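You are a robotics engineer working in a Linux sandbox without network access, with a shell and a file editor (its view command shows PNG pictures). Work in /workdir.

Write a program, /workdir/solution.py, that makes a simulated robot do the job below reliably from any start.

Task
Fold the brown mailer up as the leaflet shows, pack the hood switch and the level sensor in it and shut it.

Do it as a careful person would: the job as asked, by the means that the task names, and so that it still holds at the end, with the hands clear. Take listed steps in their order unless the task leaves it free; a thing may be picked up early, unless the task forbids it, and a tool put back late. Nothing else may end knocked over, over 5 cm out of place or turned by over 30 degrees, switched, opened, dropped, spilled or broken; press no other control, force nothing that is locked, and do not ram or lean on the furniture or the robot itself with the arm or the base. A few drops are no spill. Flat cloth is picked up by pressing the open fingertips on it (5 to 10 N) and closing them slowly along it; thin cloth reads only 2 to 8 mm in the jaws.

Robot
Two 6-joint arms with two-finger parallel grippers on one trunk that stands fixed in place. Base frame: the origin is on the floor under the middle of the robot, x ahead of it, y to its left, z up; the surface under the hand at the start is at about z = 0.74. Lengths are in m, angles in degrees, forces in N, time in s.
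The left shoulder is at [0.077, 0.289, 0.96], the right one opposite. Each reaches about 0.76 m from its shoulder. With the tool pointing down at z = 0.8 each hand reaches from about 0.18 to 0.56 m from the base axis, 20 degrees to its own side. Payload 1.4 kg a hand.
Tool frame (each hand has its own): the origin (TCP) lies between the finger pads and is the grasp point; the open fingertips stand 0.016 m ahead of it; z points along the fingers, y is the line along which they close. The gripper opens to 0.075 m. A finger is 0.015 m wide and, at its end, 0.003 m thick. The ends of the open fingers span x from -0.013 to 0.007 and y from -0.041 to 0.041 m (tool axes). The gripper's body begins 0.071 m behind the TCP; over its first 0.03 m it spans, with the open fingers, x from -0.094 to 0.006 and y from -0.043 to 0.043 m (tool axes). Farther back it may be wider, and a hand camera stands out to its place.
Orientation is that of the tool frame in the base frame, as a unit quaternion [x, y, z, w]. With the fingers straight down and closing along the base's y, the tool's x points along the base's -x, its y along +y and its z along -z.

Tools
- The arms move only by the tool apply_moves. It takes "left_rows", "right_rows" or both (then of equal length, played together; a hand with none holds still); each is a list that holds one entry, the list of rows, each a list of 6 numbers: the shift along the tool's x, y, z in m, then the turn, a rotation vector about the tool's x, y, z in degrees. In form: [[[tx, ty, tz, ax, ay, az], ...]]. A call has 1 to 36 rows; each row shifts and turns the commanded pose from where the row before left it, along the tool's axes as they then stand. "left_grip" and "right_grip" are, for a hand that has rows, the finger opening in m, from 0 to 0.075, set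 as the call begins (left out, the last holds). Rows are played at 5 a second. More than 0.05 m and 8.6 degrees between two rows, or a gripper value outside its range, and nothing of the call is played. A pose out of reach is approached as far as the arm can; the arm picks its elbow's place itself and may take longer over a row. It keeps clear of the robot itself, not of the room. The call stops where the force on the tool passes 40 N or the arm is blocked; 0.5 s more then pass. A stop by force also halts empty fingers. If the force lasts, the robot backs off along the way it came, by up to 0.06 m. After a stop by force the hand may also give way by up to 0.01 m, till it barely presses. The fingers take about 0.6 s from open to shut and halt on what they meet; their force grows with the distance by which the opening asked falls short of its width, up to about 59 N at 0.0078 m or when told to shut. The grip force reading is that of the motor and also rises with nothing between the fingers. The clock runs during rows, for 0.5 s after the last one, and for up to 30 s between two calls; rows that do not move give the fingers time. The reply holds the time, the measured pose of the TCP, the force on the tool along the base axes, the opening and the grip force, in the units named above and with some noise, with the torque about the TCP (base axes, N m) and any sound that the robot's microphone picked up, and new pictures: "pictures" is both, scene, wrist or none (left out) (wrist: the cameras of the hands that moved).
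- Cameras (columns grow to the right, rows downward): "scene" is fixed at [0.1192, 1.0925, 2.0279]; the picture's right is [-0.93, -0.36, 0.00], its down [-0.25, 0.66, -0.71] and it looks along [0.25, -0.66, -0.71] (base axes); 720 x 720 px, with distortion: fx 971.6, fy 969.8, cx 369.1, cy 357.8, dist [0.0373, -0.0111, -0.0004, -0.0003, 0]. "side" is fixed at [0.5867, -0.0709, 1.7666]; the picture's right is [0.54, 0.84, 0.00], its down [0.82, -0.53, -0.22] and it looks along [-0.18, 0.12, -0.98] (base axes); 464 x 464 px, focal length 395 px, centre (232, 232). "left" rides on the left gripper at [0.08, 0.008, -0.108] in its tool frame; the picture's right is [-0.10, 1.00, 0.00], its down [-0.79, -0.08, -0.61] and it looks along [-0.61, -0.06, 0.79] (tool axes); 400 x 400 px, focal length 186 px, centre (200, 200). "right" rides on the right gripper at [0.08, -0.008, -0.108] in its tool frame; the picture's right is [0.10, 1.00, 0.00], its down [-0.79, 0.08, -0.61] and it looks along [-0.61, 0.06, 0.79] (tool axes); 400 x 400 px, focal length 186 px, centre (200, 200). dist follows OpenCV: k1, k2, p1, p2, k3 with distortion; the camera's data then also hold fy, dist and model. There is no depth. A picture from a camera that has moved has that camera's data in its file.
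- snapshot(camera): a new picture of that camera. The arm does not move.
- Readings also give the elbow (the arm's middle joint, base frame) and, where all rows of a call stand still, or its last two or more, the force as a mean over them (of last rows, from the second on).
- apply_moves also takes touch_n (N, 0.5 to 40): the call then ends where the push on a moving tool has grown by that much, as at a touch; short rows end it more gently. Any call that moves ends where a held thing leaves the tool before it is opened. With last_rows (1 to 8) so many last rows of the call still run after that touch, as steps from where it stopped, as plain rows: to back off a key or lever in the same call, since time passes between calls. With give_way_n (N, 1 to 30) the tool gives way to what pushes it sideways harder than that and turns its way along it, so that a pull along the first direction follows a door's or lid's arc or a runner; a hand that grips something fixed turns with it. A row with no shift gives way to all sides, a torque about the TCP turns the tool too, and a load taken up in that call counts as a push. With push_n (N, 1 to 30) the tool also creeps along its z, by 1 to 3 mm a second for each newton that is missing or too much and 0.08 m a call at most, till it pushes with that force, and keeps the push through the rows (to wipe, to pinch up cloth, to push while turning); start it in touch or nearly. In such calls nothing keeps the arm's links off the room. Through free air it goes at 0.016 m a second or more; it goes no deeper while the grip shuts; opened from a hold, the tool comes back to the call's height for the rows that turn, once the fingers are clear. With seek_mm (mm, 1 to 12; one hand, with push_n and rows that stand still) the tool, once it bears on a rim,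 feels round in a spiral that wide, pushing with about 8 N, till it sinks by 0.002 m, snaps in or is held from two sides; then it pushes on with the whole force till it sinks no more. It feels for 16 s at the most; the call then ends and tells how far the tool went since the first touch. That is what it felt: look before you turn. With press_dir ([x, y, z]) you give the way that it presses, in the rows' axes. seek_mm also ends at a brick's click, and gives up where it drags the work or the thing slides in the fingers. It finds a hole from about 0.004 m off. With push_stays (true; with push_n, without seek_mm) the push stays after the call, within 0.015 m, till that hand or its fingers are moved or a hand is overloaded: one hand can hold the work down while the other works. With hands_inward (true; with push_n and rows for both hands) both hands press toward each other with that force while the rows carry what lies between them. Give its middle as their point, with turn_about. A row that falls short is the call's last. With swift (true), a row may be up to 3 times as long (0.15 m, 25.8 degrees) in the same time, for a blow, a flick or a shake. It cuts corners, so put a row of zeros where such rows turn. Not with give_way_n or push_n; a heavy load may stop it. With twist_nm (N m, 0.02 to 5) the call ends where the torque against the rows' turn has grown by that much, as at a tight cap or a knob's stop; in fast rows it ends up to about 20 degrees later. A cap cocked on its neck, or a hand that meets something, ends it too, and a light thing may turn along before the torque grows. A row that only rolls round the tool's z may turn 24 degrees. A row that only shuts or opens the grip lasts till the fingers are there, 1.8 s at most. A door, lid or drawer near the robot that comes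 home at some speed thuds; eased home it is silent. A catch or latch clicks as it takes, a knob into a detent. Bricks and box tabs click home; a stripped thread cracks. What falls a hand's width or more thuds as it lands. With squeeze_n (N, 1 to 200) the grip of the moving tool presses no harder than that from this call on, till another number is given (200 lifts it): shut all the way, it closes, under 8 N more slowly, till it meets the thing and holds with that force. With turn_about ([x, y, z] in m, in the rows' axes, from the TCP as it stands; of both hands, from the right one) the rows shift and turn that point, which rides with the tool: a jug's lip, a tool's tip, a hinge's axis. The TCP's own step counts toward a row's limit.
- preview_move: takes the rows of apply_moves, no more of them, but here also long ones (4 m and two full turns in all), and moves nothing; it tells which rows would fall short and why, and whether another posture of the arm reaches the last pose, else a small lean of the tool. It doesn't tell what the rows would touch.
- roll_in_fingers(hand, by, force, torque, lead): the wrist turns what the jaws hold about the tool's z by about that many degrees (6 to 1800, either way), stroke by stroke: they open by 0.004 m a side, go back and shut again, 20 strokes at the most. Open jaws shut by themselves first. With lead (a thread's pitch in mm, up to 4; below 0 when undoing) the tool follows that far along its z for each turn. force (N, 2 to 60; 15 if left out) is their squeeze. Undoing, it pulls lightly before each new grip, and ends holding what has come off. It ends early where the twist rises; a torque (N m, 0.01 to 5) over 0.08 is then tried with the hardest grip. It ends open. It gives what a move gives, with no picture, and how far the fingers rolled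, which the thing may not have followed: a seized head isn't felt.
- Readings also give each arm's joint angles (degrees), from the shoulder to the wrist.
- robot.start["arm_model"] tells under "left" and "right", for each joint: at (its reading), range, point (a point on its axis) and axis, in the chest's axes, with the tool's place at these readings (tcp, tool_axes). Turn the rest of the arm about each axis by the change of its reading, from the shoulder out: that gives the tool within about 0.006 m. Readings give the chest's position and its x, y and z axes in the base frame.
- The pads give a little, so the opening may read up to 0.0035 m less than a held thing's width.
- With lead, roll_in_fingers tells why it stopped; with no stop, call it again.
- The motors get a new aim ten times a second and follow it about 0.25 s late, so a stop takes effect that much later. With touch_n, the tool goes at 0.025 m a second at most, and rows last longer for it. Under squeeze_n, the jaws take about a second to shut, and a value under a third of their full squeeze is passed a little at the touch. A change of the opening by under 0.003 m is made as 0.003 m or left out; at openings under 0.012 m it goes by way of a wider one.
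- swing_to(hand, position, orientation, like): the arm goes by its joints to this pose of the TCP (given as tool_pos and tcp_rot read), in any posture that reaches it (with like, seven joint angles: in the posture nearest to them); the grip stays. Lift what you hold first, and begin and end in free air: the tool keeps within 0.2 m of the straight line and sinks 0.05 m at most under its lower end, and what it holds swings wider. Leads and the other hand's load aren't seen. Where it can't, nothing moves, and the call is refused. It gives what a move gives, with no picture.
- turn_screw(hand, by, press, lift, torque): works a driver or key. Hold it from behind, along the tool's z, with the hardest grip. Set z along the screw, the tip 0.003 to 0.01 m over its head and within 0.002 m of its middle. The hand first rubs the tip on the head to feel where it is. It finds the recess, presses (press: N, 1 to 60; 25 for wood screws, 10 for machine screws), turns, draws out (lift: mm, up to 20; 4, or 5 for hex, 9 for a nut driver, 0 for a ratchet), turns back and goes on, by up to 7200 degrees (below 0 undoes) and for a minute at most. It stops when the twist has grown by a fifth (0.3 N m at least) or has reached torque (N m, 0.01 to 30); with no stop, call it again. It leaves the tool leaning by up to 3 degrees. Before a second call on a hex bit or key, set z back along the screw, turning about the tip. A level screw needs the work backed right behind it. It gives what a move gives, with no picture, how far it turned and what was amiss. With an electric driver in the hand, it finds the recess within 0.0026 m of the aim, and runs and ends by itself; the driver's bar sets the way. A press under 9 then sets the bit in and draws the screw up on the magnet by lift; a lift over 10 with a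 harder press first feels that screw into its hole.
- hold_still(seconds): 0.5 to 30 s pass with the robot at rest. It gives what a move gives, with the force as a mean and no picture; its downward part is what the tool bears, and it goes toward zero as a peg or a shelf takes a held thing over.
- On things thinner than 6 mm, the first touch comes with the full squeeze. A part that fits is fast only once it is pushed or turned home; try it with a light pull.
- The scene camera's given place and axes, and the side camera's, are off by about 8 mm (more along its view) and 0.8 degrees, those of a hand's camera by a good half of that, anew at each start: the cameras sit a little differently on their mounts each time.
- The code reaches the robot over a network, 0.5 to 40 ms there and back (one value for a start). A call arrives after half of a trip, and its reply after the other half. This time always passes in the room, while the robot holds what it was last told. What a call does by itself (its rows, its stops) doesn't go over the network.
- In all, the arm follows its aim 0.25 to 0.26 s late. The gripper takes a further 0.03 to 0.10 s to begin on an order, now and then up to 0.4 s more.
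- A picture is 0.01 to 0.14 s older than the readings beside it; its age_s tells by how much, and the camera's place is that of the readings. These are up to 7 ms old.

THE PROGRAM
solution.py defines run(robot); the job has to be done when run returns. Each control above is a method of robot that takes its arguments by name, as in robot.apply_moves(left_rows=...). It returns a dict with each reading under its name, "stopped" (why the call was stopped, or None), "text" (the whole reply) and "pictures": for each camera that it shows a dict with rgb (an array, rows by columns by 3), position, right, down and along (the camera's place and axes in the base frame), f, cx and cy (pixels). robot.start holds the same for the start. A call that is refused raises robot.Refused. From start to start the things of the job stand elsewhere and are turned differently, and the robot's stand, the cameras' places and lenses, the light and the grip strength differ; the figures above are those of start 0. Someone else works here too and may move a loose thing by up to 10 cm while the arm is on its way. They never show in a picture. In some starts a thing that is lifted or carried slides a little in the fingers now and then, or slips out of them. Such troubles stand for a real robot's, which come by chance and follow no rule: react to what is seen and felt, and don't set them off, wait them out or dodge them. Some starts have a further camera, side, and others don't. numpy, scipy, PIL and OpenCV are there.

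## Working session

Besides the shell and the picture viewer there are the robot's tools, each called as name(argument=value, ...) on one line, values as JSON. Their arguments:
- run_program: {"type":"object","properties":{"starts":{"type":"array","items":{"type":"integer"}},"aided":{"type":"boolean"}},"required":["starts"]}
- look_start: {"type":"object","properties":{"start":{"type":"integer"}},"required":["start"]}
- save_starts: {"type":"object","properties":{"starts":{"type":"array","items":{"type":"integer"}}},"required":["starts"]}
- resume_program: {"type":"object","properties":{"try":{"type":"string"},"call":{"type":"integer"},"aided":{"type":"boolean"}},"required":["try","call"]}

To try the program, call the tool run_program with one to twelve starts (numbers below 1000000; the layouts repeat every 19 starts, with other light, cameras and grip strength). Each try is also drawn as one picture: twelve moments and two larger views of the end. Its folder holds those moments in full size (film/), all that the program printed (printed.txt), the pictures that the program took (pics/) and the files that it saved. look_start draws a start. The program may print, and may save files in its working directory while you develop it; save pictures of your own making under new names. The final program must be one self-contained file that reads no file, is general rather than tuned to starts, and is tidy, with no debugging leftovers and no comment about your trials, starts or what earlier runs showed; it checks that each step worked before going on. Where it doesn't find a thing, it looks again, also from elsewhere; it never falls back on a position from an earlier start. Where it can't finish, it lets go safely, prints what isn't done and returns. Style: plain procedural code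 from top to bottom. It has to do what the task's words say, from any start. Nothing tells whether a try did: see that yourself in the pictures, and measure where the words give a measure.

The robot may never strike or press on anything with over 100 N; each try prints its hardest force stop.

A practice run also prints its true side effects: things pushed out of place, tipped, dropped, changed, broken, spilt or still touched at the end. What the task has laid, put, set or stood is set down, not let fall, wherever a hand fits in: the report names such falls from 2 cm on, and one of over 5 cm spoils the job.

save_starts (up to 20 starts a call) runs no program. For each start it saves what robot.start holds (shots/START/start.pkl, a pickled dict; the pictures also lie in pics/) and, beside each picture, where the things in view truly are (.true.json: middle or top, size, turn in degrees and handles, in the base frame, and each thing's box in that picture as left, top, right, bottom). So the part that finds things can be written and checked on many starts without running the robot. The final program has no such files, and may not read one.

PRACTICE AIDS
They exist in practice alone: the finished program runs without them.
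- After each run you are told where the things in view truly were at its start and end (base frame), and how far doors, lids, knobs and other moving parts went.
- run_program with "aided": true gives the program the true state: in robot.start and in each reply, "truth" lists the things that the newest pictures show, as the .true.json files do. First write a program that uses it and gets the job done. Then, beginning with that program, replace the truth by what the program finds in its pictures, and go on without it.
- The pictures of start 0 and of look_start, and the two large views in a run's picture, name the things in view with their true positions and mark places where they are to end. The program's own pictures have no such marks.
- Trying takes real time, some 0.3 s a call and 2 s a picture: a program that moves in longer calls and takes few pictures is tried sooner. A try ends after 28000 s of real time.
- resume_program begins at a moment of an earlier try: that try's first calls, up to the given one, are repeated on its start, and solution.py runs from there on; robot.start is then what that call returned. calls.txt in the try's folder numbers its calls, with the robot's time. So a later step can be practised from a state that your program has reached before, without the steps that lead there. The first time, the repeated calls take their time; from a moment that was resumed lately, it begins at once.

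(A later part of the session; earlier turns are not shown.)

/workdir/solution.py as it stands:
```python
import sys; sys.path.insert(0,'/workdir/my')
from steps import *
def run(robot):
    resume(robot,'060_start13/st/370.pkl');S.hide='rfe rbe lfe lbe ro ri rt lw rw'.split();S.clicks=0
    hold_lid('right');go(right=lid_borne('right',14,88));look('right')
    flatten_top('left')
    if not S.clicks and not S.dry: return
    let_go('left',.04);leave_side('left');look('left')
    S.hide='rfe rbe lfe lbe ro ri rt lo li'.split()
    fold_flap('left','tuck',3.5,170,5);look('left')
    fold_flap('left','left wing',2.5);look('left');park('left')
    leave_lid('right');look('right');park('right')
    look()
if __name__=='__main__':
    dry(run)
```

View /workdir/start0/pics/000_scene.png

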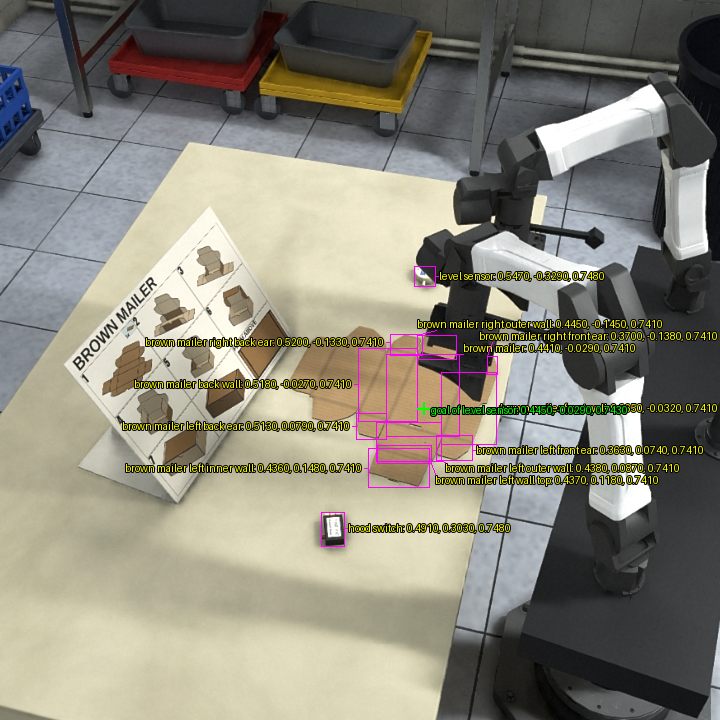

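```bash
cd /workdir/runs; ls 046_start13 | head -20; for r in 041 046 047 048 049 050 051; do echo == $r; ls $r*/*.py 2>/dev/null; cat $r*/printed.txt | cut -c1-200 | head -60; done
```

```text
calls.txt
film.png
printed.txt
solution.py
st
== 041
041_start13/solution.py
w46.4 f15.9 0 B=22 lbe=19
w46.4 f16.4 0 B=21 lbe=19 lo=1
at [-2.  -0.3 -2.1  0.   0.5 -0.2] 0 B=21 lbe=19 lo=1
w2.2 f53.9 44.3 0 B=41 lfe=1 lbe=25 lo=1 lid=1
72 72.3 w2.2 f53.3 [ 5.  6. -9.  2. -0.  2.] 0 B=70 lfe=1 lbe=27 lid=1
96 93.8 w2.2 f54.2 [-5.  7. -7.  1.  3.  1.] 2 B=93 lfe=1 lbe=16 lo=-2 lw=-3
121 116.0 w2.2 f53.9 [-28.   2. -13.   1.   6.  -5.] 0 B=116 lfe=1 lbe=-16 lid=2 lw=-32
146 142.2 w2.2 f53.7 [-19.  -3. -10.  -0.   5.  -3.] 0 B=141 lfe=1 lbe=-20 lid=3 lw=-36
err 3.0 0 B=141 lfe=1 lbe=-20 lid=3 lw=-36
err 0.7 0 B=143 lfe=1 lbe=-19 lid=4 lw=-35
held 146.0 F[-0.7  1.2 12.8] M[-0.56  1.1  -0.21] 0 B=144 lfe=1 lbe=-20 lid=4 lw=-36
back 85.3 3 B=82 lfe=1 rfe=1 lbe=-7 lid=3 lw=-27
carried 5 B=82 lfe=1 rfe=1? lbe=-7 rbe=-8 lid=3 lw=-27
#84 M[413, -69, 741],-71.0,t0 B=80 lfe=1 rfe=1 lbe=-3 rbe=-8? lo=1 lid=1 lw=-18
#85 M[413, -69, 741],-71.0,t0 B=80 lfe=1 rfe=1 lbe=-3 rbe=-8? lo=1 lid=1 lw=-18
== 046
046_start13/solution.py
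#70 M[336, -94, 742],-83.0,t0 B=21 lbe=19 lo=1
at [-1.2 -0.4 -2.5 -0.   0.2 -0.3] 0 B=21 lbe=19 lo=1
w2.2 f54.1 39.6 0 F=0 B=38 lfe=0 lbe=21 lo=1 lid=-3 lw=-5
67 67.1 w2.2 f54.6 [ 1. -1. -0.  0. -0.  0.] 0 F=0 B=65 lfe=0 lbe=20 lid=-3 lw=-6
96 96.3 w2.2 f53.8 [ 5. -5.  8. -3.  0.  1.] 3 F=0 B=95 lfe=0 lbe=16 lid=-3 lw=-10
126 124.4 w2.2 f53.9 [-19. -11.  -2.  -2.   3.  -5.] 0 B=125 lfe=0 lbe=-18 lw=-42
151 146.6 w2.5 f53.9 [-13. -11.   1.  -4.   6.  -1.] 3 F=3 B=143 lfe=0 lbe=-26 lo=1 lid=2 lw=-50
err 3.7 3 F=3 B=144 lfe=0 lbe=-28 lo=1 lid=2 lw=-51
err -0.9 5 F=5 B=146 lfe=1 lbe=-26 lo=1 lid=3 lw=-50
held 153.0 F[-0.6  2.2 17.1] M[-0.79  1.56 -0.09] 4 F=4 B=148 lfe=1 lbe=-28 lo=2 lid=3 lw=-51
back 88.6 [10. -9.  9. -3. -2. -0.] 3 F=1 B=90 lfe=1 rfe=2 lbe=-18 rbe=-15 lo=1 lid=1 lw=-42
carried 2 F=1 B=88 lfe=1 rfe=2? lbe=1 rbe=-15 lo=1 lid=0 lw=-28
#86 M[387, -55, 741],-94.0,t0 F=1? B=87 lfe=1 rfe=2? lbe=-2 rbe=-15? rt=1 lid=0 lw=-28
tipped 13 F=1? B=77 lfe=1 rfe=2? lbe=-2 rbe=-13 ro=1 rt=1? lid=0 lw=-28
at [-1.5 -0.9 -0.3  0.1  0.1 -0.1] 14 F=1 B=77 lfe=1 rfe=2? lbe=-2 rbe=-13 ro=1? rt=1? lid=0 lw=-28
w3.2 f54.2 52.9 23 F=8 B=75 lfe=-18 rfe=2? lbe=-2 rbe=-12 lo=2 ro=1? rt=1? lw=-28
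79 80.9 w3.2 f54.5 [-2.  3.  9. -2.  2.  1.] 4 F=54 B=75 lfe=-22 rfe=1 lbe=-2 rbe=-12? lo=3 ro=1? rt=1 lw=-28
103 103.6 w3.2 f53.8 [ 7.  2. 13. -1.  0.  1.] 3 F=80 B=75 lfe=-30 rfe=1 lbe=-2 rbe=-12? lo=3 ro=1? rt=1? lw=-28
127 128.3 w3.6 f54.3 [ 5. -6. 17. -4.  0.  1.] 2 F=93 B=75 lfe=-44 rfe=1 lbe=-2 rbe=-12? lo=2 ro=1? rt=1? lw=-28
151 151.6 w3.2 f53.9 [16. -7. 20. -4. -2.  2.] 3 F=120 B=75 lfe=-52 rfe=1 lbe=-2 rbe=-12? lo=3 ro=1? rt=1? lw=-28
err -1.3 3 F=121 B=75 lfe=-52 rfe=1 lbe=-2 rbe=-12? lo=3 ro=1? rt=1? lw=-28
held 151.5 F[ 2.9  2.8 17.7] M[-0.54 -0.28  0.12] 2 F=140 B=67 lfe=-24 rfe=-2 lbe=-2 rbe=-12 lo=3 ro=1? rt=1? lw=-34
back 86.2 [  4. -15.  22.  -4.  -0.  -0.] 18 F=84 B=67 lfe=1 rfe=-1 lbe=-2 rbe=-12? lo=3 lt=12 li=3 ro=1? rt=1 lw=-28
carried 19 F=78 B=67 lfe=2 rfe=-1 lbe=-2 rbe=-12? lo=3 lt=13 li=3 ro=1? rt=1? lw=-28
#103 M[413, -8, 741],-81.0,t0 F=77 B=69 lfe=-9 rfe=-1 lbe=-2 rbe=-12? lo=1 li=1 ro=1? rt=1? ri=-1 lw=-28
#105 M[413, -8, 741],-81.0,t0 F=77? B=69? lfe=-9 rfe=-1 lbe=-2 rbe=-12 lo=1 li=1 ro=1 ri=-1 lw=-28
== 047
047_start13/solution.py
#107 M[413, -8, 741],-81.0,t0 F=77? B=69? lfe=-9 rfe=-1 lbe=-2 rbe=-12 lo=1 li=1 ro=1 ri=-1 lw=-28
1 {'back wall': 69.3, 'left front ear': -9.2, 'front wall': 76.6, 'left lid wing': -27.9}
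5 {'back wall': 69.3, 'left front ear': -9.2, 'front wall': 76.6, 'left lid wing': -27.9}
10 {'back wall': 69.3, 'left front ear': -9.2, 'front wall': 76.6, 'left lid wing': -27.9}
20 {'back wall': 69.3, 'left front ear': -9.2, 'front wall': 76.6, 'left lid wing': -27.9}
30 {'back wall': 69.3, 'left front ear': -9.2, 'front wall': 76.6, 'left lid wing': -27.9}
== 048
048_start13/solution.py
#107 M[369, -20, 741],-103.0,t0 F=77? B=69? lfe=-18 rfe=-1 lbe=-2? rbe=-12 lo=1 li=1 lw=-28?
Traceback (most recent call last):
  File "solution.py", line 6, in run
    pinch_ear(h,wall,69);T=lambda a: ear_grasp(h,wall,a,0);hinge=X*.049+Y*.085
    ~~~~~~~~~^^^^^^^^^^^
  File "/workdir/my/steps.py", line 52, in pinch_ear
    go(**{h:[S.M@sh(Z*.04)@G@sh(-Z*.07),S.M@G@sh(-Z*.045)],h+'_grip':w},step=.04,turn=8,squeeze_n=200,rest=0)
    ~~^^^^^^^^^^^^^^^^^^^^^^^^^^^^^^^^^^^^^^^^^^^^^^^^^^^^^^^^^^^^^^^^^^^^^^^^^^^^^^^^^^^^^^^^^^^^^^^^^^^^^^^
  File "/workdir/my/core.py", line 133, in go
    P={h:aims(h,t if isinstance(t,list) else [t],step,turn) for h,t in(('left',left),('right',right)) if t is not None}
         ~~~~^^^^^^^^^^^^^^^^^^^^^^^^^^^^^^^^^^^^^^^^^^^^^^
  File "/workdir/my/core.py", line 123, in aims
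    if err>1e-3: raise Stuck('IK %s %.4f %s'%(h,err,np.degrees(b).round()))
                 ^^^^^^^^^^^^^^^^^^^^^^^^^^^^^^^^^^^^^^^^^^^^^^^^^^^^^^^^^^
core.Stuck: IK left 0.0784 [  9.  70.  30.  88.  45. -89.]
== 049
049_start13/solution.py
#109 M[369, -20, 741],-103.0,t0 F=77? B=69? lfe=-18 rfe=-1 lbe=-2? rbe=-12 lo=1 li=1 lw=-28?
held w2.2 f54.2 1 F=86 B=71 lfe=-18 rfe=-1 lbe=-3 rbe=-12 lo=1 li=1? ro=1 lw=-28?
#116 M[384, 4, 741],-93.0,t0 F=87 B=72 lfe=-18 rfe=-1 lbe=-3 rbe=-12 lo=1 li=1? ro=1 lw=-28?
34 [10.  8.  1.] 0 F=87 B=69 lfe=-18 rfe=-1 lbe=-8 rbe=-12 lo=1 li=1 ro=1 lw=-28
98 [ 2. 10. -6.] 0 F=87 B=69 lfe=-18 rfe=-1 lbe=-8 rbe=-12? lo=1 li=1 ro=1 lw=-28
150 [-15.  -1.  -7.] 0 F=87 B=69 lfe=-18 rfe=-1 lbe=-8 rbe=-12 lo=1 li=1? ro=1 lw=-28
[-15.  -1.  -6.] [-2.2  1.3  1. ] 0 F=87 B=69 lfe=-18 rfe=-1 lbe=-8 rbe=-12 lo=1 li=1? ro=1 lw=-28
[-5.  0. -3.] [-3.   2.   1.4] 0 F=87 B=69 lfe=-18 rfe=-1 lbe=-8 rbe=-12? lo=1 li=1 ro=1 lw=-28
[-3.  0. -1.] [-3.4  2.4  1.6] 0 F=87 B=69 lfe=-18 rfe=-1 lbe=-8 rbe=-12? lo=1 li=1 ro=1 lw=-28
held 0 F=87 B=69 lfe=-18 rfe=-1 lbe=-8 rbe=-12? lo=1 li=1 ro=1 lw=-28
done 0 F=87 B=69 lfe=-18 rfe=-1 lbe=-8 rbe=-12 lo=1 li=1 ro=1 lw=-28
#127 M[384, 3, 742],-94.0,t0 F=87 B=69 lfe=-18 rfe=-1 lbe=-8 rbe=-12 lo=1 li=1 ro=1 lw=-28
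23 [-17.   2.  -6.] 0 F=87 B=69 lfe=48 rfe=-1 lbe=-8 rbe=-12 lo=1 li=1 ro=1 lw=-28
94 [-2.  6. -3.] 0 F=87 B=69 lfe=104 rfe=-1 lbe=-8 rbe=-12 lo=1 li=1 ro=1 lw=-28
150 [11.  3. -1.] 0 F=87 B=69 lfe=171 rfe=-1 lbe=-8 rbe=-12 lo=1 li=1 ro=1 lw=-28?
[10.  3. -1.] [ 0.9  0.7 -0. ] 0 F=87 B=69 lfe=169 rfe=-1 lbe=-8 rbe=-12 lo=1 li=1 ro=1 lw=-28?
[ 9.  2. -1.] [ 1.7  1.1 -0.3] 0 F=87 B=69 lfe=168 rfe=-1 lbe=-8 rbe=-12 lo=1 li=1 ro=1 lw=-28?
[ 7.  2. -0.] [ 2.3  1.7 -0.1] 0 F=87 B=69 lfe=164 rfe=-1 lbe=-8 rbe=-12 lo=1 li=1 ro=1 lw=-28?
held 0 F=87 B=69 lfe=164 rfe=-1 lbe=-8 rbe=-12 lo=1 li=1 ro=1 lw=-28?
done 0 F=87 B=69 lfe=95 rfe=-1 lbe=-8 rbe=-12 lo=1 li=1 ro=1 lw=-28
#138 M[384, 4, 742],-93.0,t0 F=87 B=69 lfe=95 rfe=-1 lbe=-8 rbe=-12 lo=1 li=1 ro=1 lw=-28
#143 M[385, 3, 741],-93.0,t0 F=77 B=70 lfe=95 rfe=-1 lbe=-8? rbe=-12 lo=1? li=1? ro=1 lw=-28
held w2.2 f54.3 2 F=84 B=70 lfe=94 rfe=-1 lbe=-8 rbe=-12 lo=1 li=1 ro=1 lw=-28
#151 M[382, 4, 742],-87.0,t0 F=87 B=70 lfe=94 rfe=-1 lbe=-8 rbe=-12 lo=1 li=1 ro=1 lw=-28
27 [15. -7.  5.] 0 F=87 B=56 lfe=94 rfe=-1 lbe=-8 rbe=-9 lo=1 li=1? ro=1 lw=-28?
96 [  6. -10.  -5.] 0 F=87 B=56 lfe=94 rfe=-1 lbe=-8 rbe=-9 lo=1 li=1? ro=1 lw=-28?
150 [-16.   1.  -8.] 0 F=87 B=56 lfe=94 rfe=-1 lbe=-8? rbe=-9 lo=1 li=1? ro=1 lw=-28?
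[-14.   2.  -5.] [-2.  -1.1  1. ] 0 F=87 B=56 lfe=94 rfe=-1 lbe=-8? rbe=-9 lo=1 li=1? ro=1 lw=-28?
[-7.  1. -2.] [-2.8 -1.5  1.3] 0 F=87 B=56 lfe=94 rfe=-1 lbe=-8? rbe=-9 lo=1 li=1? ro=1 lw=-28?
[-3.  0. -1.] [-3.2 -1.8  1.6] 0 F=87 B=56 lfe=94 rfe=-1 lbe=-8? rbe=-9 lo=1 li=1? ro=1 lw=-28?
held 0 F=87 B=57 lfe=94 rfe=-1 lbe=-8? rbe=-9 lo=1 li=1? ro=1 lw=-28?
done 0 F=87 B=57 lfe=94 rfe=-1 lbe=-8 rbe=-9 lo=1 li=1 ro=1 lw=-28?
#162 M[385, 6, 742],-85.0,t0 F=87 B=57 lfe=94 rfe=-1 lbe=-8 rbe=-9 lo=1 li=1 ro=1 lw=-28?
35 [-15.   1.  -3.] 0 F=87 B=57 lfe=94 rfe=50 lbe=-8 rbe=-9 lo=1 li=1 ro=1 lw=-28?
99 [-0. -5. -1.] 0 F=87 B=57 lfe=94 rfe=108 lbe=-8 rbe=-9 lo=1 li=1? ro=1 lw=-28?
150 [12. -0.  1.] 0 F=87 B=57 lfe=94 rfe=172 lbe=-8 rbe=-10 lo=1 li=1 ro=1 lw=-28?
[10. -1.  1.] [ 0.9  0.  -0.1] 0 F=87 B=57 lfe=94 rfe=169 lbe=-8 rbe=-10 lo=1 li=1 ro=1 lw=-28?
[ 8. -1.  0.] [ 1.7  0.  -0.3] 0 F=87 B=57 lfe=94 rfe=166 lbe=-8 rbe=-10 lo=1 li=1 ro=1 lw=-28?
[ 6. -1. -0.] [ 2.3  0.  -0.6] 0 F=87 B=57 lfe=94 rfe=163 lbe=-8 rbe=-10 lo=1 li=1 ro=1 lw=-28?
held 0 F=87 B=57 lfe=94 rfe=163 lbe=-8 rbe=-10 lo=1 li=1 ro=1 lw=-28?
done 0 F=87 B=57 lfe=94 rfe=94 lbe=-8 rbe=-10 lo=1 li=1 ro=1 lw=-28?
#173 M[385, 6, 742],-85.0,t0 F=87 B=57 lfe=94 rfe=94 lbe=-8 rbe=-10 lo=1 li=1 ro=1 lw=-28?
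#178 M[386, 7, 742],-86.0,t0 F=77 B=59 lfe=94 rfe=94 lbe=-8 rbe=-10? lo=1 li=1 ro=1? lw=-28
#180 M[386, 7, 742],-86.0,t0 F=77? B=59? lfe=94 rfe=94 lbe=-8 rbe=-10 lo=1 li=1 ro=0 lw=-28
== 050
050_start13/solution.py
#180 M[386, 7, 742],-86.0,t0 F=77? B=59? lfe=94 rfe=94 lbe=-8 rbe=-10 lo=1 li=1 ro=0 lw=-28
at [ 0.6 -0.2 -1.4 -0.1  0.2 -0.2] 0 F=77 B=59 lfe=94 rfe=94 lbe=-8 rbe=-10 lo=1 li=1 ro=0? lw=-28
w2.2 f54.1 79.1 4 F=77 B=78 lfe=94 rfe=94 lbe=-6 rbe=-11 lo=4 li=1 ro=0? lid=-8 lw=-38
top 90 F[4.8 0.5 4.8] M[-0.32  0.28  0.02] 2 F=77 B=89 lfe=94 rfe=94 lbe=-4 rbe=-11 lo=2 li=1 ro=0? lid=-7 lw=-39
#191 M[382, 11, 744],-91.0,t3 F=76 B=69 lfe=94 rfe=94 lbe=-3 rbe=-11 lo=1 li=1 ro=0? lid=-1 lw=-28
top 90 F[7.8 1.6 3.3] M[-0.34  0.31  0.03] 1 F=76 B=90 lfe=94 rfe=94 lbe=-4 rbe=-11 lo=1 li=1 ro=0? lid=-5 lw=-36
#201 M[382, 12, 741],-96.0,t0 F=76 B=69 lfe=94 rfe=94 lbe=-3 rbe=-11 lo=1 li=1 ro=0? lid=-1 lw=-28
top 110 F[5.4 2.4 4.3] M[-0.41  0.42  0.  ] 0 F=76 B=108 lfe=94 rfe=94 lbe=-8 rbe=-11 lo=1 li=1 ro=0? lid=-2 lw=-39
#211 M[377, 9, 741],-101.0,t0 F=76 B=76 lfe=94 rfe=94 lbe=-3 rbe=-11? lo=1 li=1 ro=0? lid=-1 lw=-28
Traceback (most recent call last):
  File "solution.py", line 7, in run
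    m=(top-65)*.005;go(**{h:[load(T(a),-Z*7*f,tf(inv(T(a)),hinge),-Y*m*f) for a,f in zip(np.linspace(80,top,7),np.linspace(0,1,7))]});wait(hold_);snap(h);note('top',top,felt(h))
                    ~~^^^^^^^^^^^^^^^^^^^^^^^^^^^^^^^^^^^^^^^^^^^^^^^^^^^^^^^^^^^^^^^^^^^^^^^^^^^^^^^^^^^^^^^^^^^^^^^^^^^^^^^^^^^^^^^
  File "/workdir/my/core.py", line 133, in go
    P={h:aims(h,t if isinstance(t,list) else [t],step,turn) for h,t in(('left',left),('right',right)) if t is not None}
         ~~~~^^^^^^^^^^^^^^^^^^^^^^^^^^^^^^^^^^^^^^^^^^^^^^
  File "/workdir/my/core.py", line 123, in aims
    if err>1e-3: raise Stuck('IK %s %.4f %s'%(h,err,np.degrees(b).round()))
                 ^^^^^^^^^^^^^^^^^^^^^^^^^^^^^^^^^^^^^^^^^^^^^^^^^^^^^^^^^^
core.Stuck: IK left 0.0080 [  14.   33.  132.  -12.   49. -118.]
== 051
051_start13/solution.py
#213 M[377, 9, 741],-101.0,t0 F=76 B=76 lfe=94 rfe=94 lbe=-3 rbe=-11? lo=1 li=1 ro=0? lid=-1 lw=-28
held w2.2 f54.1 0 F=81 B=72 lfe=94 rfe=172 lbe=-3? rbe=-11 li=1? ro=1 lid=-1 lw=-28?
#222 M[414, 62, 742],-92.0,t1 F=82 B=71 lfe=94 rfe=172 lbe=-3? rbe=-11 li=1? ro=1 lid=-1 lw=-28?
34 [ 4.  3. -4.] 1 F=82 B=86 lfe=94 rfe=172 lbe=30 rbe=-11 li=1 ro=1 lid=-1? lw=-28
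100 [11.  7.  3.] 0 F=81 B=71 lfe=94 rfe=172 lbe=109 rbe=-11? li=1 ro=1 lid=-1? lw=-28
165 [-4. -0.  1.] 0 F=81 B=60 lfe=94 rfe=172 lbe=169 rbe=-11? li=1 ro=1 lid=-1 lw=-28
held 0 F=81 B=60 lfe=94 rfe=172 lbe=168 rbe=-11? li=1 ro=1 lid=-1 lw=-28
#230 M[415, 62, 742],-92.0,t0 F=80 B=60? lfe=94 rfe=172 lbe=94 rbe=-11 li=1 ro=1 lid=-1? lw=-28
#235 M[439, 111, 741],-92.0,t0 F=76 B=60 lfe=94 rfe=104 lbe=94? rbe=-11 li=1 ro=1 lid=-1 lw=-28?
held w2.2 f54.1 2 F=85 B=60 lfe=94 rfe=104 lbe=94 rbe=-10 li=1 ro=1 lid=-1 lw=-28
#243 M[383, 3, 742],-87.0,t0 F=87 B=60 lfe=94 rfe=104 lbe=94 rbe=-10 lo=1 li=1 ro=1 lid=-1 lw=-28
29 [ 6. -1.  1.] 3 F=90 B=72 lfe=94 rfe=104 lbe=94 rbe=21 lo=1 li=1? ro=1 lid=-1? lw=-28?
97 [-14.   7.  -1.] 2 F=89 B=93 lfe=94 rfe=104 lbe=94 rbe=33 lo=1 li=1? ro=1 lid=-1? lw=-28?
165 [-23.  16.  -5.] 0 F=87 B=87 lfe=94 rfe=104 lbe=94 rbe=44 lo=1 li=1? ro=1 lid=-1 lw=-28? rw=-4
held 0 F=87 B=87 lfe=94 rfe=104 lbe=94 rbe=44 lo=1 li=1? ro=1 lid=-1 lw=-28? rw=-4
#251 M[380, 4, 742],-89.0,t0 F=88 B=76 lfe=94 rfe=104 lbe=94 rbe=22 lo=1 li=1? ro=1 lid=-1? lw=-28? rw=-1
#256 M[381, 5, 741],-90.0,t0 F=77 B=73 lfe=94 rfe=104 lbe=94 rbe=22? lo=1 li=1 ro=1? lid=-1 lw=-28 rw=-1
#258 M[381, 5, 741],-90.0,t0 F=77? B=73? lfe=94 rfe=104 lbe=94 rbe=22 lo=1 li=1 ro=1 lid=-1? lw=-28 rw=-1
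```

```bash
cd /workdir/runs; for r in 033 038 039 040 041 046 052 056 057; do echo == $r; tail -n +3 $r*/solution.py; cat $r*/printed.txt | cut -c1-150 | head -40; done
```

```text
== 033
def run(robot):
    restore(robot,'006_start13/state_24.pkl');S.A={};sync();h='left'
    drag(pose([.33,-.10,.74],rz(15)));park('right');look(h)
    nip(h,'back',.097,.053,.010,.004,-2,24);expect('back',14);look(h)
    nip(h,'back',.101,.053,.018,.002,5,34);expect('back',28);look(h)
if __name__=='__main__': dry(run)
#31 M[330, -96, 742],-78.0,t0 
pressed [37.1 99.   0.9] [104.3  98.7  -1.6] 0 
w62.6 f13.7 [37.8 98.6  0.9] [100.4  99.7  -1.7] 0 B=0
[38.8 98.4  2.5] [98.6 98.4  8.8] w60.1 f0.0 0 lbe=1
[40.3 97.9  2.8] [84.  97.4 13.6] w45.0 f0.2 0 lbe=1
[41.8 97.9  3.3] [71.2 97.2 15.2] w31.7 f0.0 0 lbe=1
held [42.1 98.   3.6] [71.4 97.5 15.6] w31.7 f0.1 0 lbe=1
#43 M[331, -94, 742],-79.0,t0 lbe=1
pressed [ 29.7 103.4   0.4] [102.2 103.3   6.1] 0 lbe=1
w31.0 f2.4 [ 33.5 102.1   0.9] [ 64.5 101.4   1.7] 0 lbe=1
[ 33.7 101.2   2.4] [ 63.7 100.5   8.6] w30.6 f0.1 0 lbe=1
[ 32.9 100.7   3.4] [61.4 99.8 14.5] w30.6 f0.0 0 lbe=1
[ 32.6 100.7   3.9] [58.5 99.8 19.3] w30.2 f0.1 0 lbe=1
held [ 32.8 100.6   4.1] [58.7 99.8 19.6] w30.2 f0.0 0 lbe=1
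#55 M[333, -94, 742],-79.0,t0 lbe=1
== 038
def run(robot):
    restore(robot,'033_start13/st/31.pkl');sync();h='left'
    lift_ear(h);look(h)
    if S.A['left back ear']<8: return
    raise_back(h);look(h);look()
if __name__=='__main__': dry(run)
pressed [67.8 81.6  0.1] [ 67.9 138.7  -1. ] 0 
w50.0 f9.3 [67.6 82.1 -0.2] [ 67.5 132.   -1.8] 0 
[69.  81.5  1.3] [ 69.  130.8   7.5] w49.7 f7.4 0 lbe=10
[69.  85.   1.9] [ 69.1 128.2  14.5] w45.0 f8.5 0 lbe=19
Traceback (most recent call last):
  File "solution.py", line 5, in run
    lift_ear(h);look(h)
    ~~~~~~~~^^^
  File "/workdir/my/steps.py", line 17, in lift_ear
    go(**{h:[F(a) for a in b]},turn=1.8,rest=0);note(tips(h),state(h))
    ~~^^^^^^^^^^^^^^^^^^^^^^^^^^^^^^^^^^^^^^^^^
  File "/workdir/my/core.py", line 133, in go
    P={h:aims(h,t if isinstance(t,list) else [t],step,turn) for h,t in(('left',left),('right',right)) if t is not None}
         ~~~~^^^^^^^^^^^^^^^^^^^^^^^^^^^^^^^^^^^^^^^^^^^^^^
  File "/workdir/my/core.py", line 123, in aims
    if err>1e-3: raise Stuck('IK %s %.4f %s'%(h,err,np.degrees(b).round()))
                 ^^^^^^^^^^^^^^^^^^^^^^^^^^^^^^^^^^^^^^^^^^^^^^^^^^^^^^^^^^
core.Stuck: IK left 0.0054 [ 44.  78.  32.  88. 109.  58.]
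== 039
def run(robot):
    restore(robot,'033_start13/st/31.pkl');sync();h='left'
    park('left')
    lift_ear('right','left');look('right');park('right')
    if S.A['left back ear']<8: return
    raise_back(h);look(h);look()
if __name__=='__main__': dry(run)
pressed [66.4 77.9  1.7] [ 66.5 135.   -0.6] 0 
w50.4 f11.3 [66.4 79.9  1.8] [ 66.4 130.2  -0.4] 0 
[66.9 79.9  3. ] [ 66.8 129.5   9.6] w50.0 f10.0 0 lbe=12
[67.3 83.6  3.2] [ 67.2 121.7  15.6] w40.0 f0.0 0 lbe=5
[67.5 86.2  3.5] [ 67.6 104.   12.2] w19.8 f0.1 0 lbe=5
[67.3 85.1  2.3] [ 67.8 100.7  13.9] w19.4 f0.1 0 lbe=5
held [67.3 85.1  2.4] [ 67.7 100.6  14. ] w19.4 f0.2 0 lbe=5
#44 M[330, -94, 742],-77.0,t0 lbe=5
== 040
def run(robot):
    restore(robot,'033_start13/st/31.pkl');sync();h='left'
    park('left')
    lift_ear('right','left');look('right');park('right')
    if S.A['left back ear']<8: return
    raise_back(h);look(h);look()
if __name__=='__main__': dry(run)
pressed [66.8 78.5  0.6] [ 66.7 135.7  -1.7] 0 
w50.4 f13.4 [66.  76.2  0.9] [ 65.9 126.5  -1.5] F[ 2.1  8.9 19.9] M[-0.53  0.04 -0.06] 0 
[65.7 75.9  0.3] [ 65.8 125.6   6. ] w50.0 f12.2 0 lbe=11
[65.4 75.2  0.2] [ 65.5 122.4  14.3] w49.3 f8.2 0 lbe=23
[65.  76.6  0. ] [ 65.1 118.6  20.7] w46.8 f8.7 0 lbe=33
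[64.5 78.1 -1.5] [ 65.  112.6  25.2] w43.6 f7.5 0 lbe=44
held [64.5 78.  -1.4] [ 65.  112.5  25.3] w43.6 f7.0 0 lbe=44
#44 M[331, -96, 742],-78.0,t0 lbe=20
pressed [ 46.7 101.    2.4] [106.1 100.8   1. ] 0 lbe=20
w47.9 f21.4 [ 52.6 100.2   2.5] [100.5 100.6   1.4] 0 B=1 lbe=19
[ 53.1 100.4   3.6] [100.2 100.7  12.5] w47.9 f21.1 F[ 5.3 -4.8  7. ] M[-0.12  0.66 -0.09] 0 B=12 lbe=18
[ 52.4 100.1   4.2] [ 96.7 100.4  22.6] w47.9 f21.0 F[ 3.9 -4.8  5.8] M[-0.09  0.6  -0.08] 0 B=24 lbe=17
[52.  99.6  4.7] [91.5 99.9 31.9] w47.9 f20.4 F[ 4.  -5.5  4.9] M[ 0.05  0.49 -0.17] 0 B=36 lbe=17
[49.9 99.   4. ] [82.4 99.1 39.3] w47.9 f26.6 F[-0.1 -0.8 14.2] M[-0.17  0.52  0.05] 0 B=49 lbe=16
held [49.9 99.   4. ] [82.3 99.  39.3] w47.9 f26.4 0 B=49 lbe=16
#59 M[330, -96, 742],-78.0,t0 B=22 lbe=19
#60 M[330, -96, 742],-78.0,t0 B=22 lbe=19
== 041
def run(robot):
    restore(robot,'040_start13/st/60.pkl');sync();h='left'
    shift_item('right','level sensor',[.36,-.45]);park('right')
    bend(h,'back',146,42)
    carry(h,pose([.395,-.06,S.M[2,3]],rz(8)));note('carried')
    leave(h);look(h);look()
if __name__=='__main__': dry(run)
w46.4 f15.9 0 B=22 lbe=19
w46.4 f16.4 0 B=21 lbe=19 lo=1
at [-2.  -0.3 -2.1  0.   0.5 -0.2] 0 B=21 lbe=19 lo=1
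w2.2 f53.9 44.3 0 B=41 lfe=1 lbe=25 lo=1 lid=1
72 72.3 w2.2 f53.3 [ 5.  6. -9.  2. -0.  2.] 0 B=70 lfe=1 lbe=27 lid=1
96 93.8 w2.2 f54.2 [-5.  7. -7.  1.  3.  1.] 2 B=93 lfe=1 lbe=16 lo=-2 lw=-3
121 116.0 w2.2 f53.9 [-28.   2. -13.   1.   6.  -5.] 0 B=116 lfe=1 lbe=-16 lid=2 lw=-32
146 142.2 w2.2 f53.7 [-19.  -3. -10.  -0.   5.  -3.] 0 B=141 lfe=1 lbe=-20 lid=3 lw=-36
err 3.0 0 B=141 lfe=1 lbe=-20 lid=3 lw=-36
err 0.7 0 B=143 lfe=1 lbe=-19 lid=4 lw=-35
held 146.0 F[-0.7  1.2 12.8] M[-0.56  1.1  -0.21] 0 B=144 lfe=1 lbe=-20 lid=4 lw=-36
back 85.3 3 B=82 lfe=1 rfe=1 lbe=-7 lid=3 lw=-27
carried 5 B=82 lfe=1 rfe=1? lbe=-7 rbe=-8 lid=3 lw=-27
#84 M[413, -69, 741],-71.0,t0 B=80 lfe=1 rfe=1 lbe=-3 rbe=-8? lo=1 lid=1 lw=-18
#85 M[413, -69, 741],-71.0,t0 B=80 lfe=1 rfe=1 lbe=-3 rbe=-8? lo=1 lid=1 lw=-18
== 046
def run(robot):
    resume(robot,'041_start13/st/68.pkl');h='left'
    pinch_ear(h,'back',42);G=bend(h,'back',151,42)
    carry(h,G,pose([.395,-.06,S.M[2,3]],rz(6)));note('carried')
    leave(h);look(h)
    T=tip_back('right',23)
    pinch_ear(h,'front',55,23,.05)
    go(right=[S.M@T(-5),PARK['right']],step=.04,turn=8,rest=0)
    G=bend(h,'front',151,55,23)
    carry(h,G,pose([.37,0,S.M[2,3]],rz(0)));note('carried')
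    leave(h);look(h);park(h);look()
if __name__=='__main__': dry(run)
#70 M[336, -94, 742],-83.0,t0 B=21 lbe=19 lo=1
at [-1.2 -0.4 -2.5 -0.   0.2 -0.3] 0 B=21 lbe=19 lo=1
w2.2 f54.1 39.6 0 F=0 B=38 lfe=0 lbe=21 lo=1 lid=-3 lw=-5
67 67.1 w2.2 f54.6 [ 1. -1. -0.  0. -0.  0.] 0 F=0 B=65 lfe=0 lbe=20 lid=-3 lw=-6
96 96.3 w2.2 f53.8 [ 5. -5.  8. -3.  0.  1.] 3 F=0 B=95 lfe=0 lbe=16 lid=-3 lw=-10
126 124.4 w2.2 f53.9 [-19. -11.  -2.  -2.   3.  -5.] 0 B=125 lfe=0 lbe=-18 lw=-42
151 146.6 w2.5 f53.9 [-13. -11.   1.  -4.   6.  -1.] 3 F=3 B=143 lfe=0 lbe=-26 lo=1 lid=2 lw=-50
err 3.7 3 F=3 B=144 lfe=0 lbe=-28 lo=1 lid=2 lw=-51
err -0.9 5 F=5 B=146 lfe=1 lbe=-26 lo=1 lid=3 lw=-50
held 153.0 F[-0.6  2.2 17.1] M[-0.79  1.56 -0.09] 4 F=4 B=148 lfe=1 lbe=-28 lo=2 lid=3 lw=-51
back 88.6 [10. -9.  9. -3. -2. -0.] 3 F=1 B=90 lfe=1 rfe=2 lbe=-18 rbe=-15 lo=1 lid=1 lw=-42
carried 2 F=1 B=88 lfe=1 rfe=2? lbe=1 rbe=-15 lo=1 lid=0 lw=-28
#86 M[387, -55, 741],-94.0,t0 F=1? B=87 lfe=1 rfe=2? lbe=-2 rbe=-15? rt=1 lid=0 lw=-28
tipped 13 F=1? B=77 lfe=1 rfe=2? lbe=-2 rbe=-13 ro=1 rt=1? lid=0 lw=-28
at [-1.5 -0.9 -0.3  0.1  0.1 -0.1] 14 F=1 B=77 lfe=1 rfe=2? lbe=-2 rbe=-13 ro=1? rt=1? lid=0 lw=-28
w3.2 f54.2 52.9 23 F=8 B=75 lfe=-18 rfe=2? lbe=-2 rbe=-12 lo=2 ro=1? rt=1? lw=-28
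79 80.9 w3.2 f54.5 [-2.  3.  9. -2.  2.  1.] 4 F=54 B=75 lfe=-22 rfe=1 lbe=-2 rbe=-12? lo=3 ro=1? rt=1 lw=-28
103 103.6 w3.2 f53.8 [ 7.  2. 13. -1.  0.  1.] 3 F=80 B=75 lfe=-30 rfe=1 lbe=-2 rbe=-12? lo=3 ro=1? rt=1? lw=-28
127 128.3 w3.6 f54.3 [ 5. -6. 17. -4.  0.  1.] 2 F=93 B=75 lfe=-44 rfe=1 lbe=-2 rbe=-12? lo=2 ro=1? rt=1? lw=-28
151 151.6 w3.2 f53.9 [16. -7. 20. -4. -2.  2.] 3 F=120 B=75 lfe=-52 rfe=1 lbe=-2 rbe=-12? lo=3 ro=1? rt=1? lw=-28
err -1.3 3 F=121 B=75 lfe=-52 rfe=1 lbe=-2 rbe=-12? lo=3 ro=1? rt=1? lw=-28
held 151.5 F[ 2.9  2.8 17.7] M[-0.54 -0.28  0.12] 2 F=140 B=67 lfe=-24 rfe=-2 lbe=-2 rbe=-12 lo=3 ro=1? rt=1? lw=-34
back 86.2 [  4. -15.  22.  -4.  -0.  -0.] 18 F=84 B=67 lfe=1 rfe=-1 lbe=-2 rbe=-12? lo=3 lt=12 li=3 ro=1? rt=1 lw=-28
carried 19 F=78 B=67 lfe=2 rfe=-1 lbe=-2 rbe=-12? lo=3 lt=13 li=3 ro=1? rt=1? lw=-28
#103 M[413, -8, 741],-81.0,t0 F=77 B=69 lfe=-9 rfe=-1 lbe=-2 rbe=-12? lo=1 li=1 ro=1? rt=1? ri=-1 lw=-28
#105 M[413, -8, 741],-81.0,t0 F=77? B=69? lfe=-9 rfe=-1 lbe=-2 rbe=-12 lo=1 li=1 ro=1 ri=-1 lw=-28
== 052
def run(robot):
    resume(robot,'051_start13/st/258.pkl');h='left';o='right'
    hold_lid(o);G=lid_grasp(o,S.A['back']-4)
    go(**{o:S.M@sh(Z*.025)@G},step=.01);snap(o);note('lifted')
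    under_side(h);snap(h);note('under',tips(h))
    go(**{o:[S.M@G,lid_borne(o,3),lid_borne(o,18)]},step=.01);look(o)
    roll_side(h);snap('scene')
    let_go(h,.04);look(h)
    go(**{h:S.M@sh(Z*.07)@local(h)});look(h)
if __name__=='__main__':
    dry(run)
    A=dict(S.A,back=90)
    report('hold',[(sh(-Y*o+Z*z)@lid_grasp('right',73),.06,S.A,()) for o,z in((.09,.03),(.06,.01),(.03,.005),(0,0))])
    report('roll',[(side_pose('left',*p,o,b,w)[0],w,A,('left outer','left top','left inner')) for p,o,b,w in(((.18,.007),60,15,0),(side_arc(45),50,31,0),(side_arc(90),30,38,0),(top_arc(45),15,38,.06),(top_arc(120),0,38,.06),(top_arc(180)-[.008,0],0,38,.012))])
#260 M[381, 5, 741],-90.0,t0 F=77? B=73? lfe=94 rfe=104 lbe=94 rbe=22 lo=1 li=1 ro=1 lid=-1? lw=-28 rw=-1
lid held w2.2 f54.1 0 F=77 B=73 lfe=94? rfe=103 lbe=94 rbe=22 lo=1? li=1? ro=1 lid=-0 lw=-28 rw=-1
lifted 1 F=77 B=69 lfe=94? rfe=103 lbe=94 rbe=22 lo=1? li=1? ro=1 lid=-0 lw=-28 rw=-1
under [ -5.1 181.2   5.1] [ -5.1 181.2   5.1] 1 F=77? B=69 lfe=94 rfe=103 lbe=94? rbe=22 lo=1 li=1 ro=1 lid=-1 lw=-28? rw=-1
#270 M[370, 0, 742],-90.0,t0 F=77? B=86 lfe=94? rfe=103 lbe=94 rbe=22 lo=7 lt=4 li=4 ro=1 lid=1 lw=-28? rw=-1
45 [ -3.3 150.3  73.2] [ -3.3 150.3  73.2] w0.0 f38.7 0 F=77? B=86 lfe=94 rfe=103 lbe=94 rbe=22 lo=47 lt=7 li=6 ro=1 lid=2 lw=-28 rw=-0
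90 [ -1.3  78.5 102.4] [ -1.3  78.5 102.4] w0.0 f39.2 0 F=77? B=86 lfe=94 rfe=103 lbe=94 rbe=22 lo=91 lt=8 li=8 ro=1 lid=2 lw=-28 rw=-0
b30 [-2.4 51.6 95.7] [-2.4 51.6 95.7] w0.0 f38.5 0 F=77? B=86 lfe=94 rfe=103 lbe=98 rbe=22 lo=91 lt=33 li=14 ro=1 lid=2 lw=-28
b45 [-11.   52.7  79.7] [-10.1 110.6  63.8] w60.1 f0.8 0 F=77? B=86 lfe=94 rfe=103 lbe=94 rbe=22 lo=69 lt=16 li=2 ro=1 lid=2 lw=-28
b70 [-19.1  53.7  54. ] [-18.3 113.5  48.9] w60.1 f0.2 0 F=77 B=86 lfe=94 rfe=103 lbe=94 rbe=22 lo=66 lt=15 li=1 ro=1? lid=2 lw=-28
b95 [-23.4  60.9  31.9] [-22.8 120.9  36. ] w60.1 f0.1 0 F=77 B=86 lfe=94 rfe=103 lbe=94 rbe=22 lo=66 lt=16 li=2 ro=1 lid=2 lw=-28?
b120 [-26.6  75.1  15.7] [-26.2 134.9  21.6] w60.1 f0.5 0 F=77 B=86 lfe=94 rfe=103 lbe=94 rbe=22 lo=54 lt=24 li=6 ro=1 lid=2 lw=-28?
b140 [-25.1  90.6  12.5] [-25.5 128.7  17.7] w38.5 f6.2 0 F=73 B=85 lfe=72 rfe=103 lbe=94 rbe=22 lo=48 lt=45 li=2 ro=1 lid=3 lw=-28?
b160 [-21.3  93.1  19. ] [-21.7 120.3  22.4] w27.4 f15.6 0 F=61 B=85 lfe=71 rfe=103 lbe=94 rbe=22 lo=59 lt=38 li=-1 ro=1 lid=3 lw=-28? rw=-0
STOPPED 289 stopped in row 6 (left hand): the held thing left the tool; the commanded pose is now the measured one []
b180 [-7.6 86.  30.5] [-7.5 92.1 30.8] w6.1 f28.4 0 F=57 B=85 lfe=90 rfe=103? lbe=94 rbe=22 lo=90 lt=7 li=-6 ro=1 lid=3 lw=-28 rw=-4
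#293 M[377, -1, 742],-92.0,t0 F=60 B=85 lfe=90 rfe=103? lbe=94 rbe=22 lo=72 lt=18 ro=1 lid=3 lw=-28 rw=-3
#295 M[377, -1, 742],-92.0,t0 F=60? B=85 lfe=90 rfe=103 lbe=94 rbe=22 lo=69 lt=21 li=1 ro=1 lid=3 lw=-28 rw=-2
== 056
def run(robot):
    resume(robot,'055_start13/st/308.pkl');o='left';h='right'
    go(right=S.M@sh(-X*.015)@local(h));go(right=S.M@sh(Z*.06-Y*.06)@local(h));park(h);look(o);note(diff(local(o),side_grasp(o)))
    carry(o,side_grasp(o),pose([.41,0,S.M[2,3]],rz(0)));go(left=side_borne(o,14));look(o)
    fold_ear(h,'back');look(h)
    go(left=[S.M@side_grasp(o),S.M@sh(Z*.025)@side_grasp(o)],step=.01);snap(o);note('lifted')
    under_side(h);snap(h);note('under',tips(h))
    go(left=[S.M@side_grasp(o),side_borne(o,16)],step=.01);look(o)
    roll_side(h)
    go(right=load(local(h),-Z*14),right_grip=0,squeeze_n=200,rest=3);snap(h);note('hard',state(h),*sounds())
    let_go(h,.03);look(h)
if __name__=='__main__':
    dry(run)
#310 M[389, 18, 741],-82.0,t0 F=91 B=89 lfe=90 rfe=103 lbe=90? rbe=22 lo=90 lt=67 li=113 ro=0 lid=-1 lw=-28 rw=-1
#314 M[389, 18, 741],-83.0,t0 F=91 B=89 lfe=90 rfe=103 lbe=90? rbe=22 lo=90 lt=67 li=113 ro=0? lid=-1 lw=-28 rw=-1
[ 3.8485  0.3087 -0.144   1.9993 -1.4568 -2.0682] 0 F=91 B=89 lfe=90 rfe=103 lbe=90? rbe=22 lo=90 lt=67 li=113 ro=0? lid=-1 lw=-28 rw=-1
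#317 M[406, 5, 741],-90.0,t0 F=90 B=88 lfe=90 rfe=103 lbe=90? rbe=22 lo=90 lt=64 li=116 ro=0? lid=-1 lw=-28 rw=-1
52 [13. -2.  4.] 0 F=90 B=88? lfe=90 rfe=103 lbe=90? rbe=66 lo=90 lt=64 li=115 ro=0 lid=-1? lw=-28 rw=-1
109 [ 1. -2. -3.] 0 F=90 B=88? lfe=90 rfe=103 lbe=90? rbe=111 lo=90 lt=64 li=115 ro=0 lid=-1? lw=-28 rw=-1
165 [-1.  1.  1.] 0 F=90 B=86 lfe=90 rfe=103 lbe=90? rbe=172 lo=90 lt=65 li=115 ro=0 lid=-1? lw=-28 rw=-1
held 0 F=90 B=86 lfe=90 rfe=103 lbe=90? rbe=172 lo=90 lt=65 li=115 ro=0 lid=-1? lw=-28 rw=-1
#325 M[406, 5, 741],-90.0,t0 F=90 B=86 lfe=90 rfe=103? lbe=90 rbe=172? lo=90 lt=65 li=115 ro=0 lid=-1? lw=-28 rw=-1
lifted 1 F=90 B=86? lfe=90 rfe=103 lbe=90 rbe=97 lo=90 lt=64 li=116 ro=0 lid=-1? lw=-28 rw=-1?
under [  -3.3 -182.8    1.8] [  -3.3 -182.8    1.8] 2 F=90 B=86 lfe=90 rfe=103? lbe=90? rbe=97 lo=90 lt=64 li=116 ro=3 rt=1 ri=1 lid=-1 lw=-28 rw=-1?
#332 M[399, 4, 742],-90.0,t0 F=90 B=86 lfe=90 rfe=103 lbe=90? rbe=97 lo=90 lt=64 li=116 ro=8 rt=5 ri=4 lid=-1? lw=-28 rw=-1?
b90 [  -3.2 -107.9   54.8] [ -3.5 -56.1  55. ] w51.8 f0.0 0 F=90 B=86? lfe=90 rfe=103 lbe=90 rbe=97 lo=90 lt=65 li=115 ro=88 rt=90 ri=11 lid=-1? lw=-2
b120 [   2.  -105.7   42.8] [  1.9 -53.9  43.6] w51.8 f0.7 0 F=90 B=86? lfe=90 rfe=103 lbe=90 rbe=100 lo=90 lt=65 li=115 ro=90 rt=85 ri=34 lid=-1? lw=
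b140 [  1.2 -91.7  27.9] [  1.3 -53.5  28.6] w38.2 f0.3 0 F=90 B=86? lfe=90 rfe=92 lbe=90 rbe=90 lo=90 lt=65 li=115 ro=89 rt=98 ri=39 lid=-1? lw=-28? 
b155 [  0.3 -91.7  18.7] [  0.5 -63.6  18.7] w28.1 f1.2 0 F=90 B=86 lfe=90 rfe=92 lbe=90 rbe=90 lo=90 lt=65 li=115 ro=89 rt=98 ri=58 lid=-1? lw=-28? r
b168 [  0.4 -90.1  17.8] [  0.5 -69.9  17.7] w20.2 f11.2 0 F=90 B=86? lfe=90 rfe=92 lbe=90 rbe=91 lo=90 lt=65 li=115 ro=90 rt=83 ri=81 lid=-1? lw=-28?
b180 [  0.6 -90.1  16.9] [  0.6 -81.5  16.9] w8.6 f31.0 0 F=90 B=86? lfe=90 rfe=90 lbe=90 rbe=90 lo=90 lt=65 li=115 ro=90 rt=70 ri=110 lid=-1? lw=-28?
hard w8.3 f54.0 0 F=90 B=86? lfe=90 rfe=90 lbe=90 rbe=90 lo=90 lt=65 li=115 ro=90 rt=70 ri=110 lid=-1? lw=-28? rw=-1
#350 M[399, 4, 741],-91.0,t0 F=86 B=86 lfe=90 rfe=89 lbe=90? rbe=89 lo=90 lt=65 li=115 ro=89 rt=71 ri=102 lid=-1? lw=-28 rw=-1?
== 057
def run(robot):
    resume(robot,'056_start13/st/342.pkl');o='left';h='right';s=-1;S.hide='lfe lbe lo lt li lid lw rw'.split()
    def F(v,z,w,f): G,tip=side_pose(h,v,z,0,38,w);return load(G,-Z*f,tip)
    def rep(t): snap(h);note(t,tips(h),state(h),*sounds())
    for w,z in((.024,.012),(.020,.008),(.0165,.005),(.013,.004)):
        go(right=F(.0895-w,z,w,6),right_grip=w,rest=2,squeeze_n=200);rep(w)
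    go(right=F(.0895-.010,.004,.01,6),right_grip=.0095,rest=4);rep(9.5)
    let_go(h,.02);rep('open20')
    go(right=F(.055,.008,.04,0),right_grip=.04,rest=2);rep('open40')
if __name__=='__main__':
    dry(run)
#344 M[399, 4, 741],-90.0,t0 F=90 B=86 lfe=90 rfe=92 lbe=90 rbe=90 lo=90 lt=65 li=115 ro=89 rt=98 ri=58 lid=-1? lw=-28? rw=-1?
STOPPED 345 stopped in row 4 (right hand): the held thing left the tool; the commanded pose is now the measured one []
0.024 [  0.2 -90.2  16.6] [  0.4 -66.4  16.6] w23.8 f5.4 0 F=90 B=86 rfe=91 rbe=90 ro=90 rt=93 ri=67
STOPPED 347 stopped in row 2 (right hand): the held thing left the tool; the commanded pose is now the measured one []
0.02 [  1.5 -90.3  16.2] [  1.7 -70.9  16.2] w19.4 f5.9 0 F=90 B=86? rfe=93 rbe=92 ro=90 rt=80 ri=87
STOPPED 349 stopped in row 3 (right hand): the held thing left the tool; the commanded pose is now the measured one []
0.0165 [ -4.2 -94.5   4.9] [ -4.  -78.3   4.8] w16.2 f0.0 0 F=86 B=86 rfe=89 rbe=89 ro=90 rt=78 ri=101
0.013 [ -5.1 -91.1   4.5] [ -5.1 -77.8   4.5] w13.3 f0.3 0 F=86 B=86 rfe=89 rbe=89 ro=90 rt=80 ri=99
SOUND 353 heard click
9.5 [ -4.9 -88.9   4.2] [ -4.9 -79.5   4.2] w9.4 f2.8 heard: click 0 F=86 B=87 rfe=90 rbe=90 ro=90 rt=81 ri=99
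open20 [ -3.6 -98.5   5.7] [ -3.6 -78.3   5.3] w20.2 f0.0 0 F=86 B=87 rfe=89 rbe=89 ro=90 rt=81 ri=99
open40 [ -1.7 -95.8  11.7] [ -1.5 -55.5  11.7] w40.3 f0.1 0 F=86 B=87 rfe=89 rbe=89 ro=90 rt=81 ri=98
```

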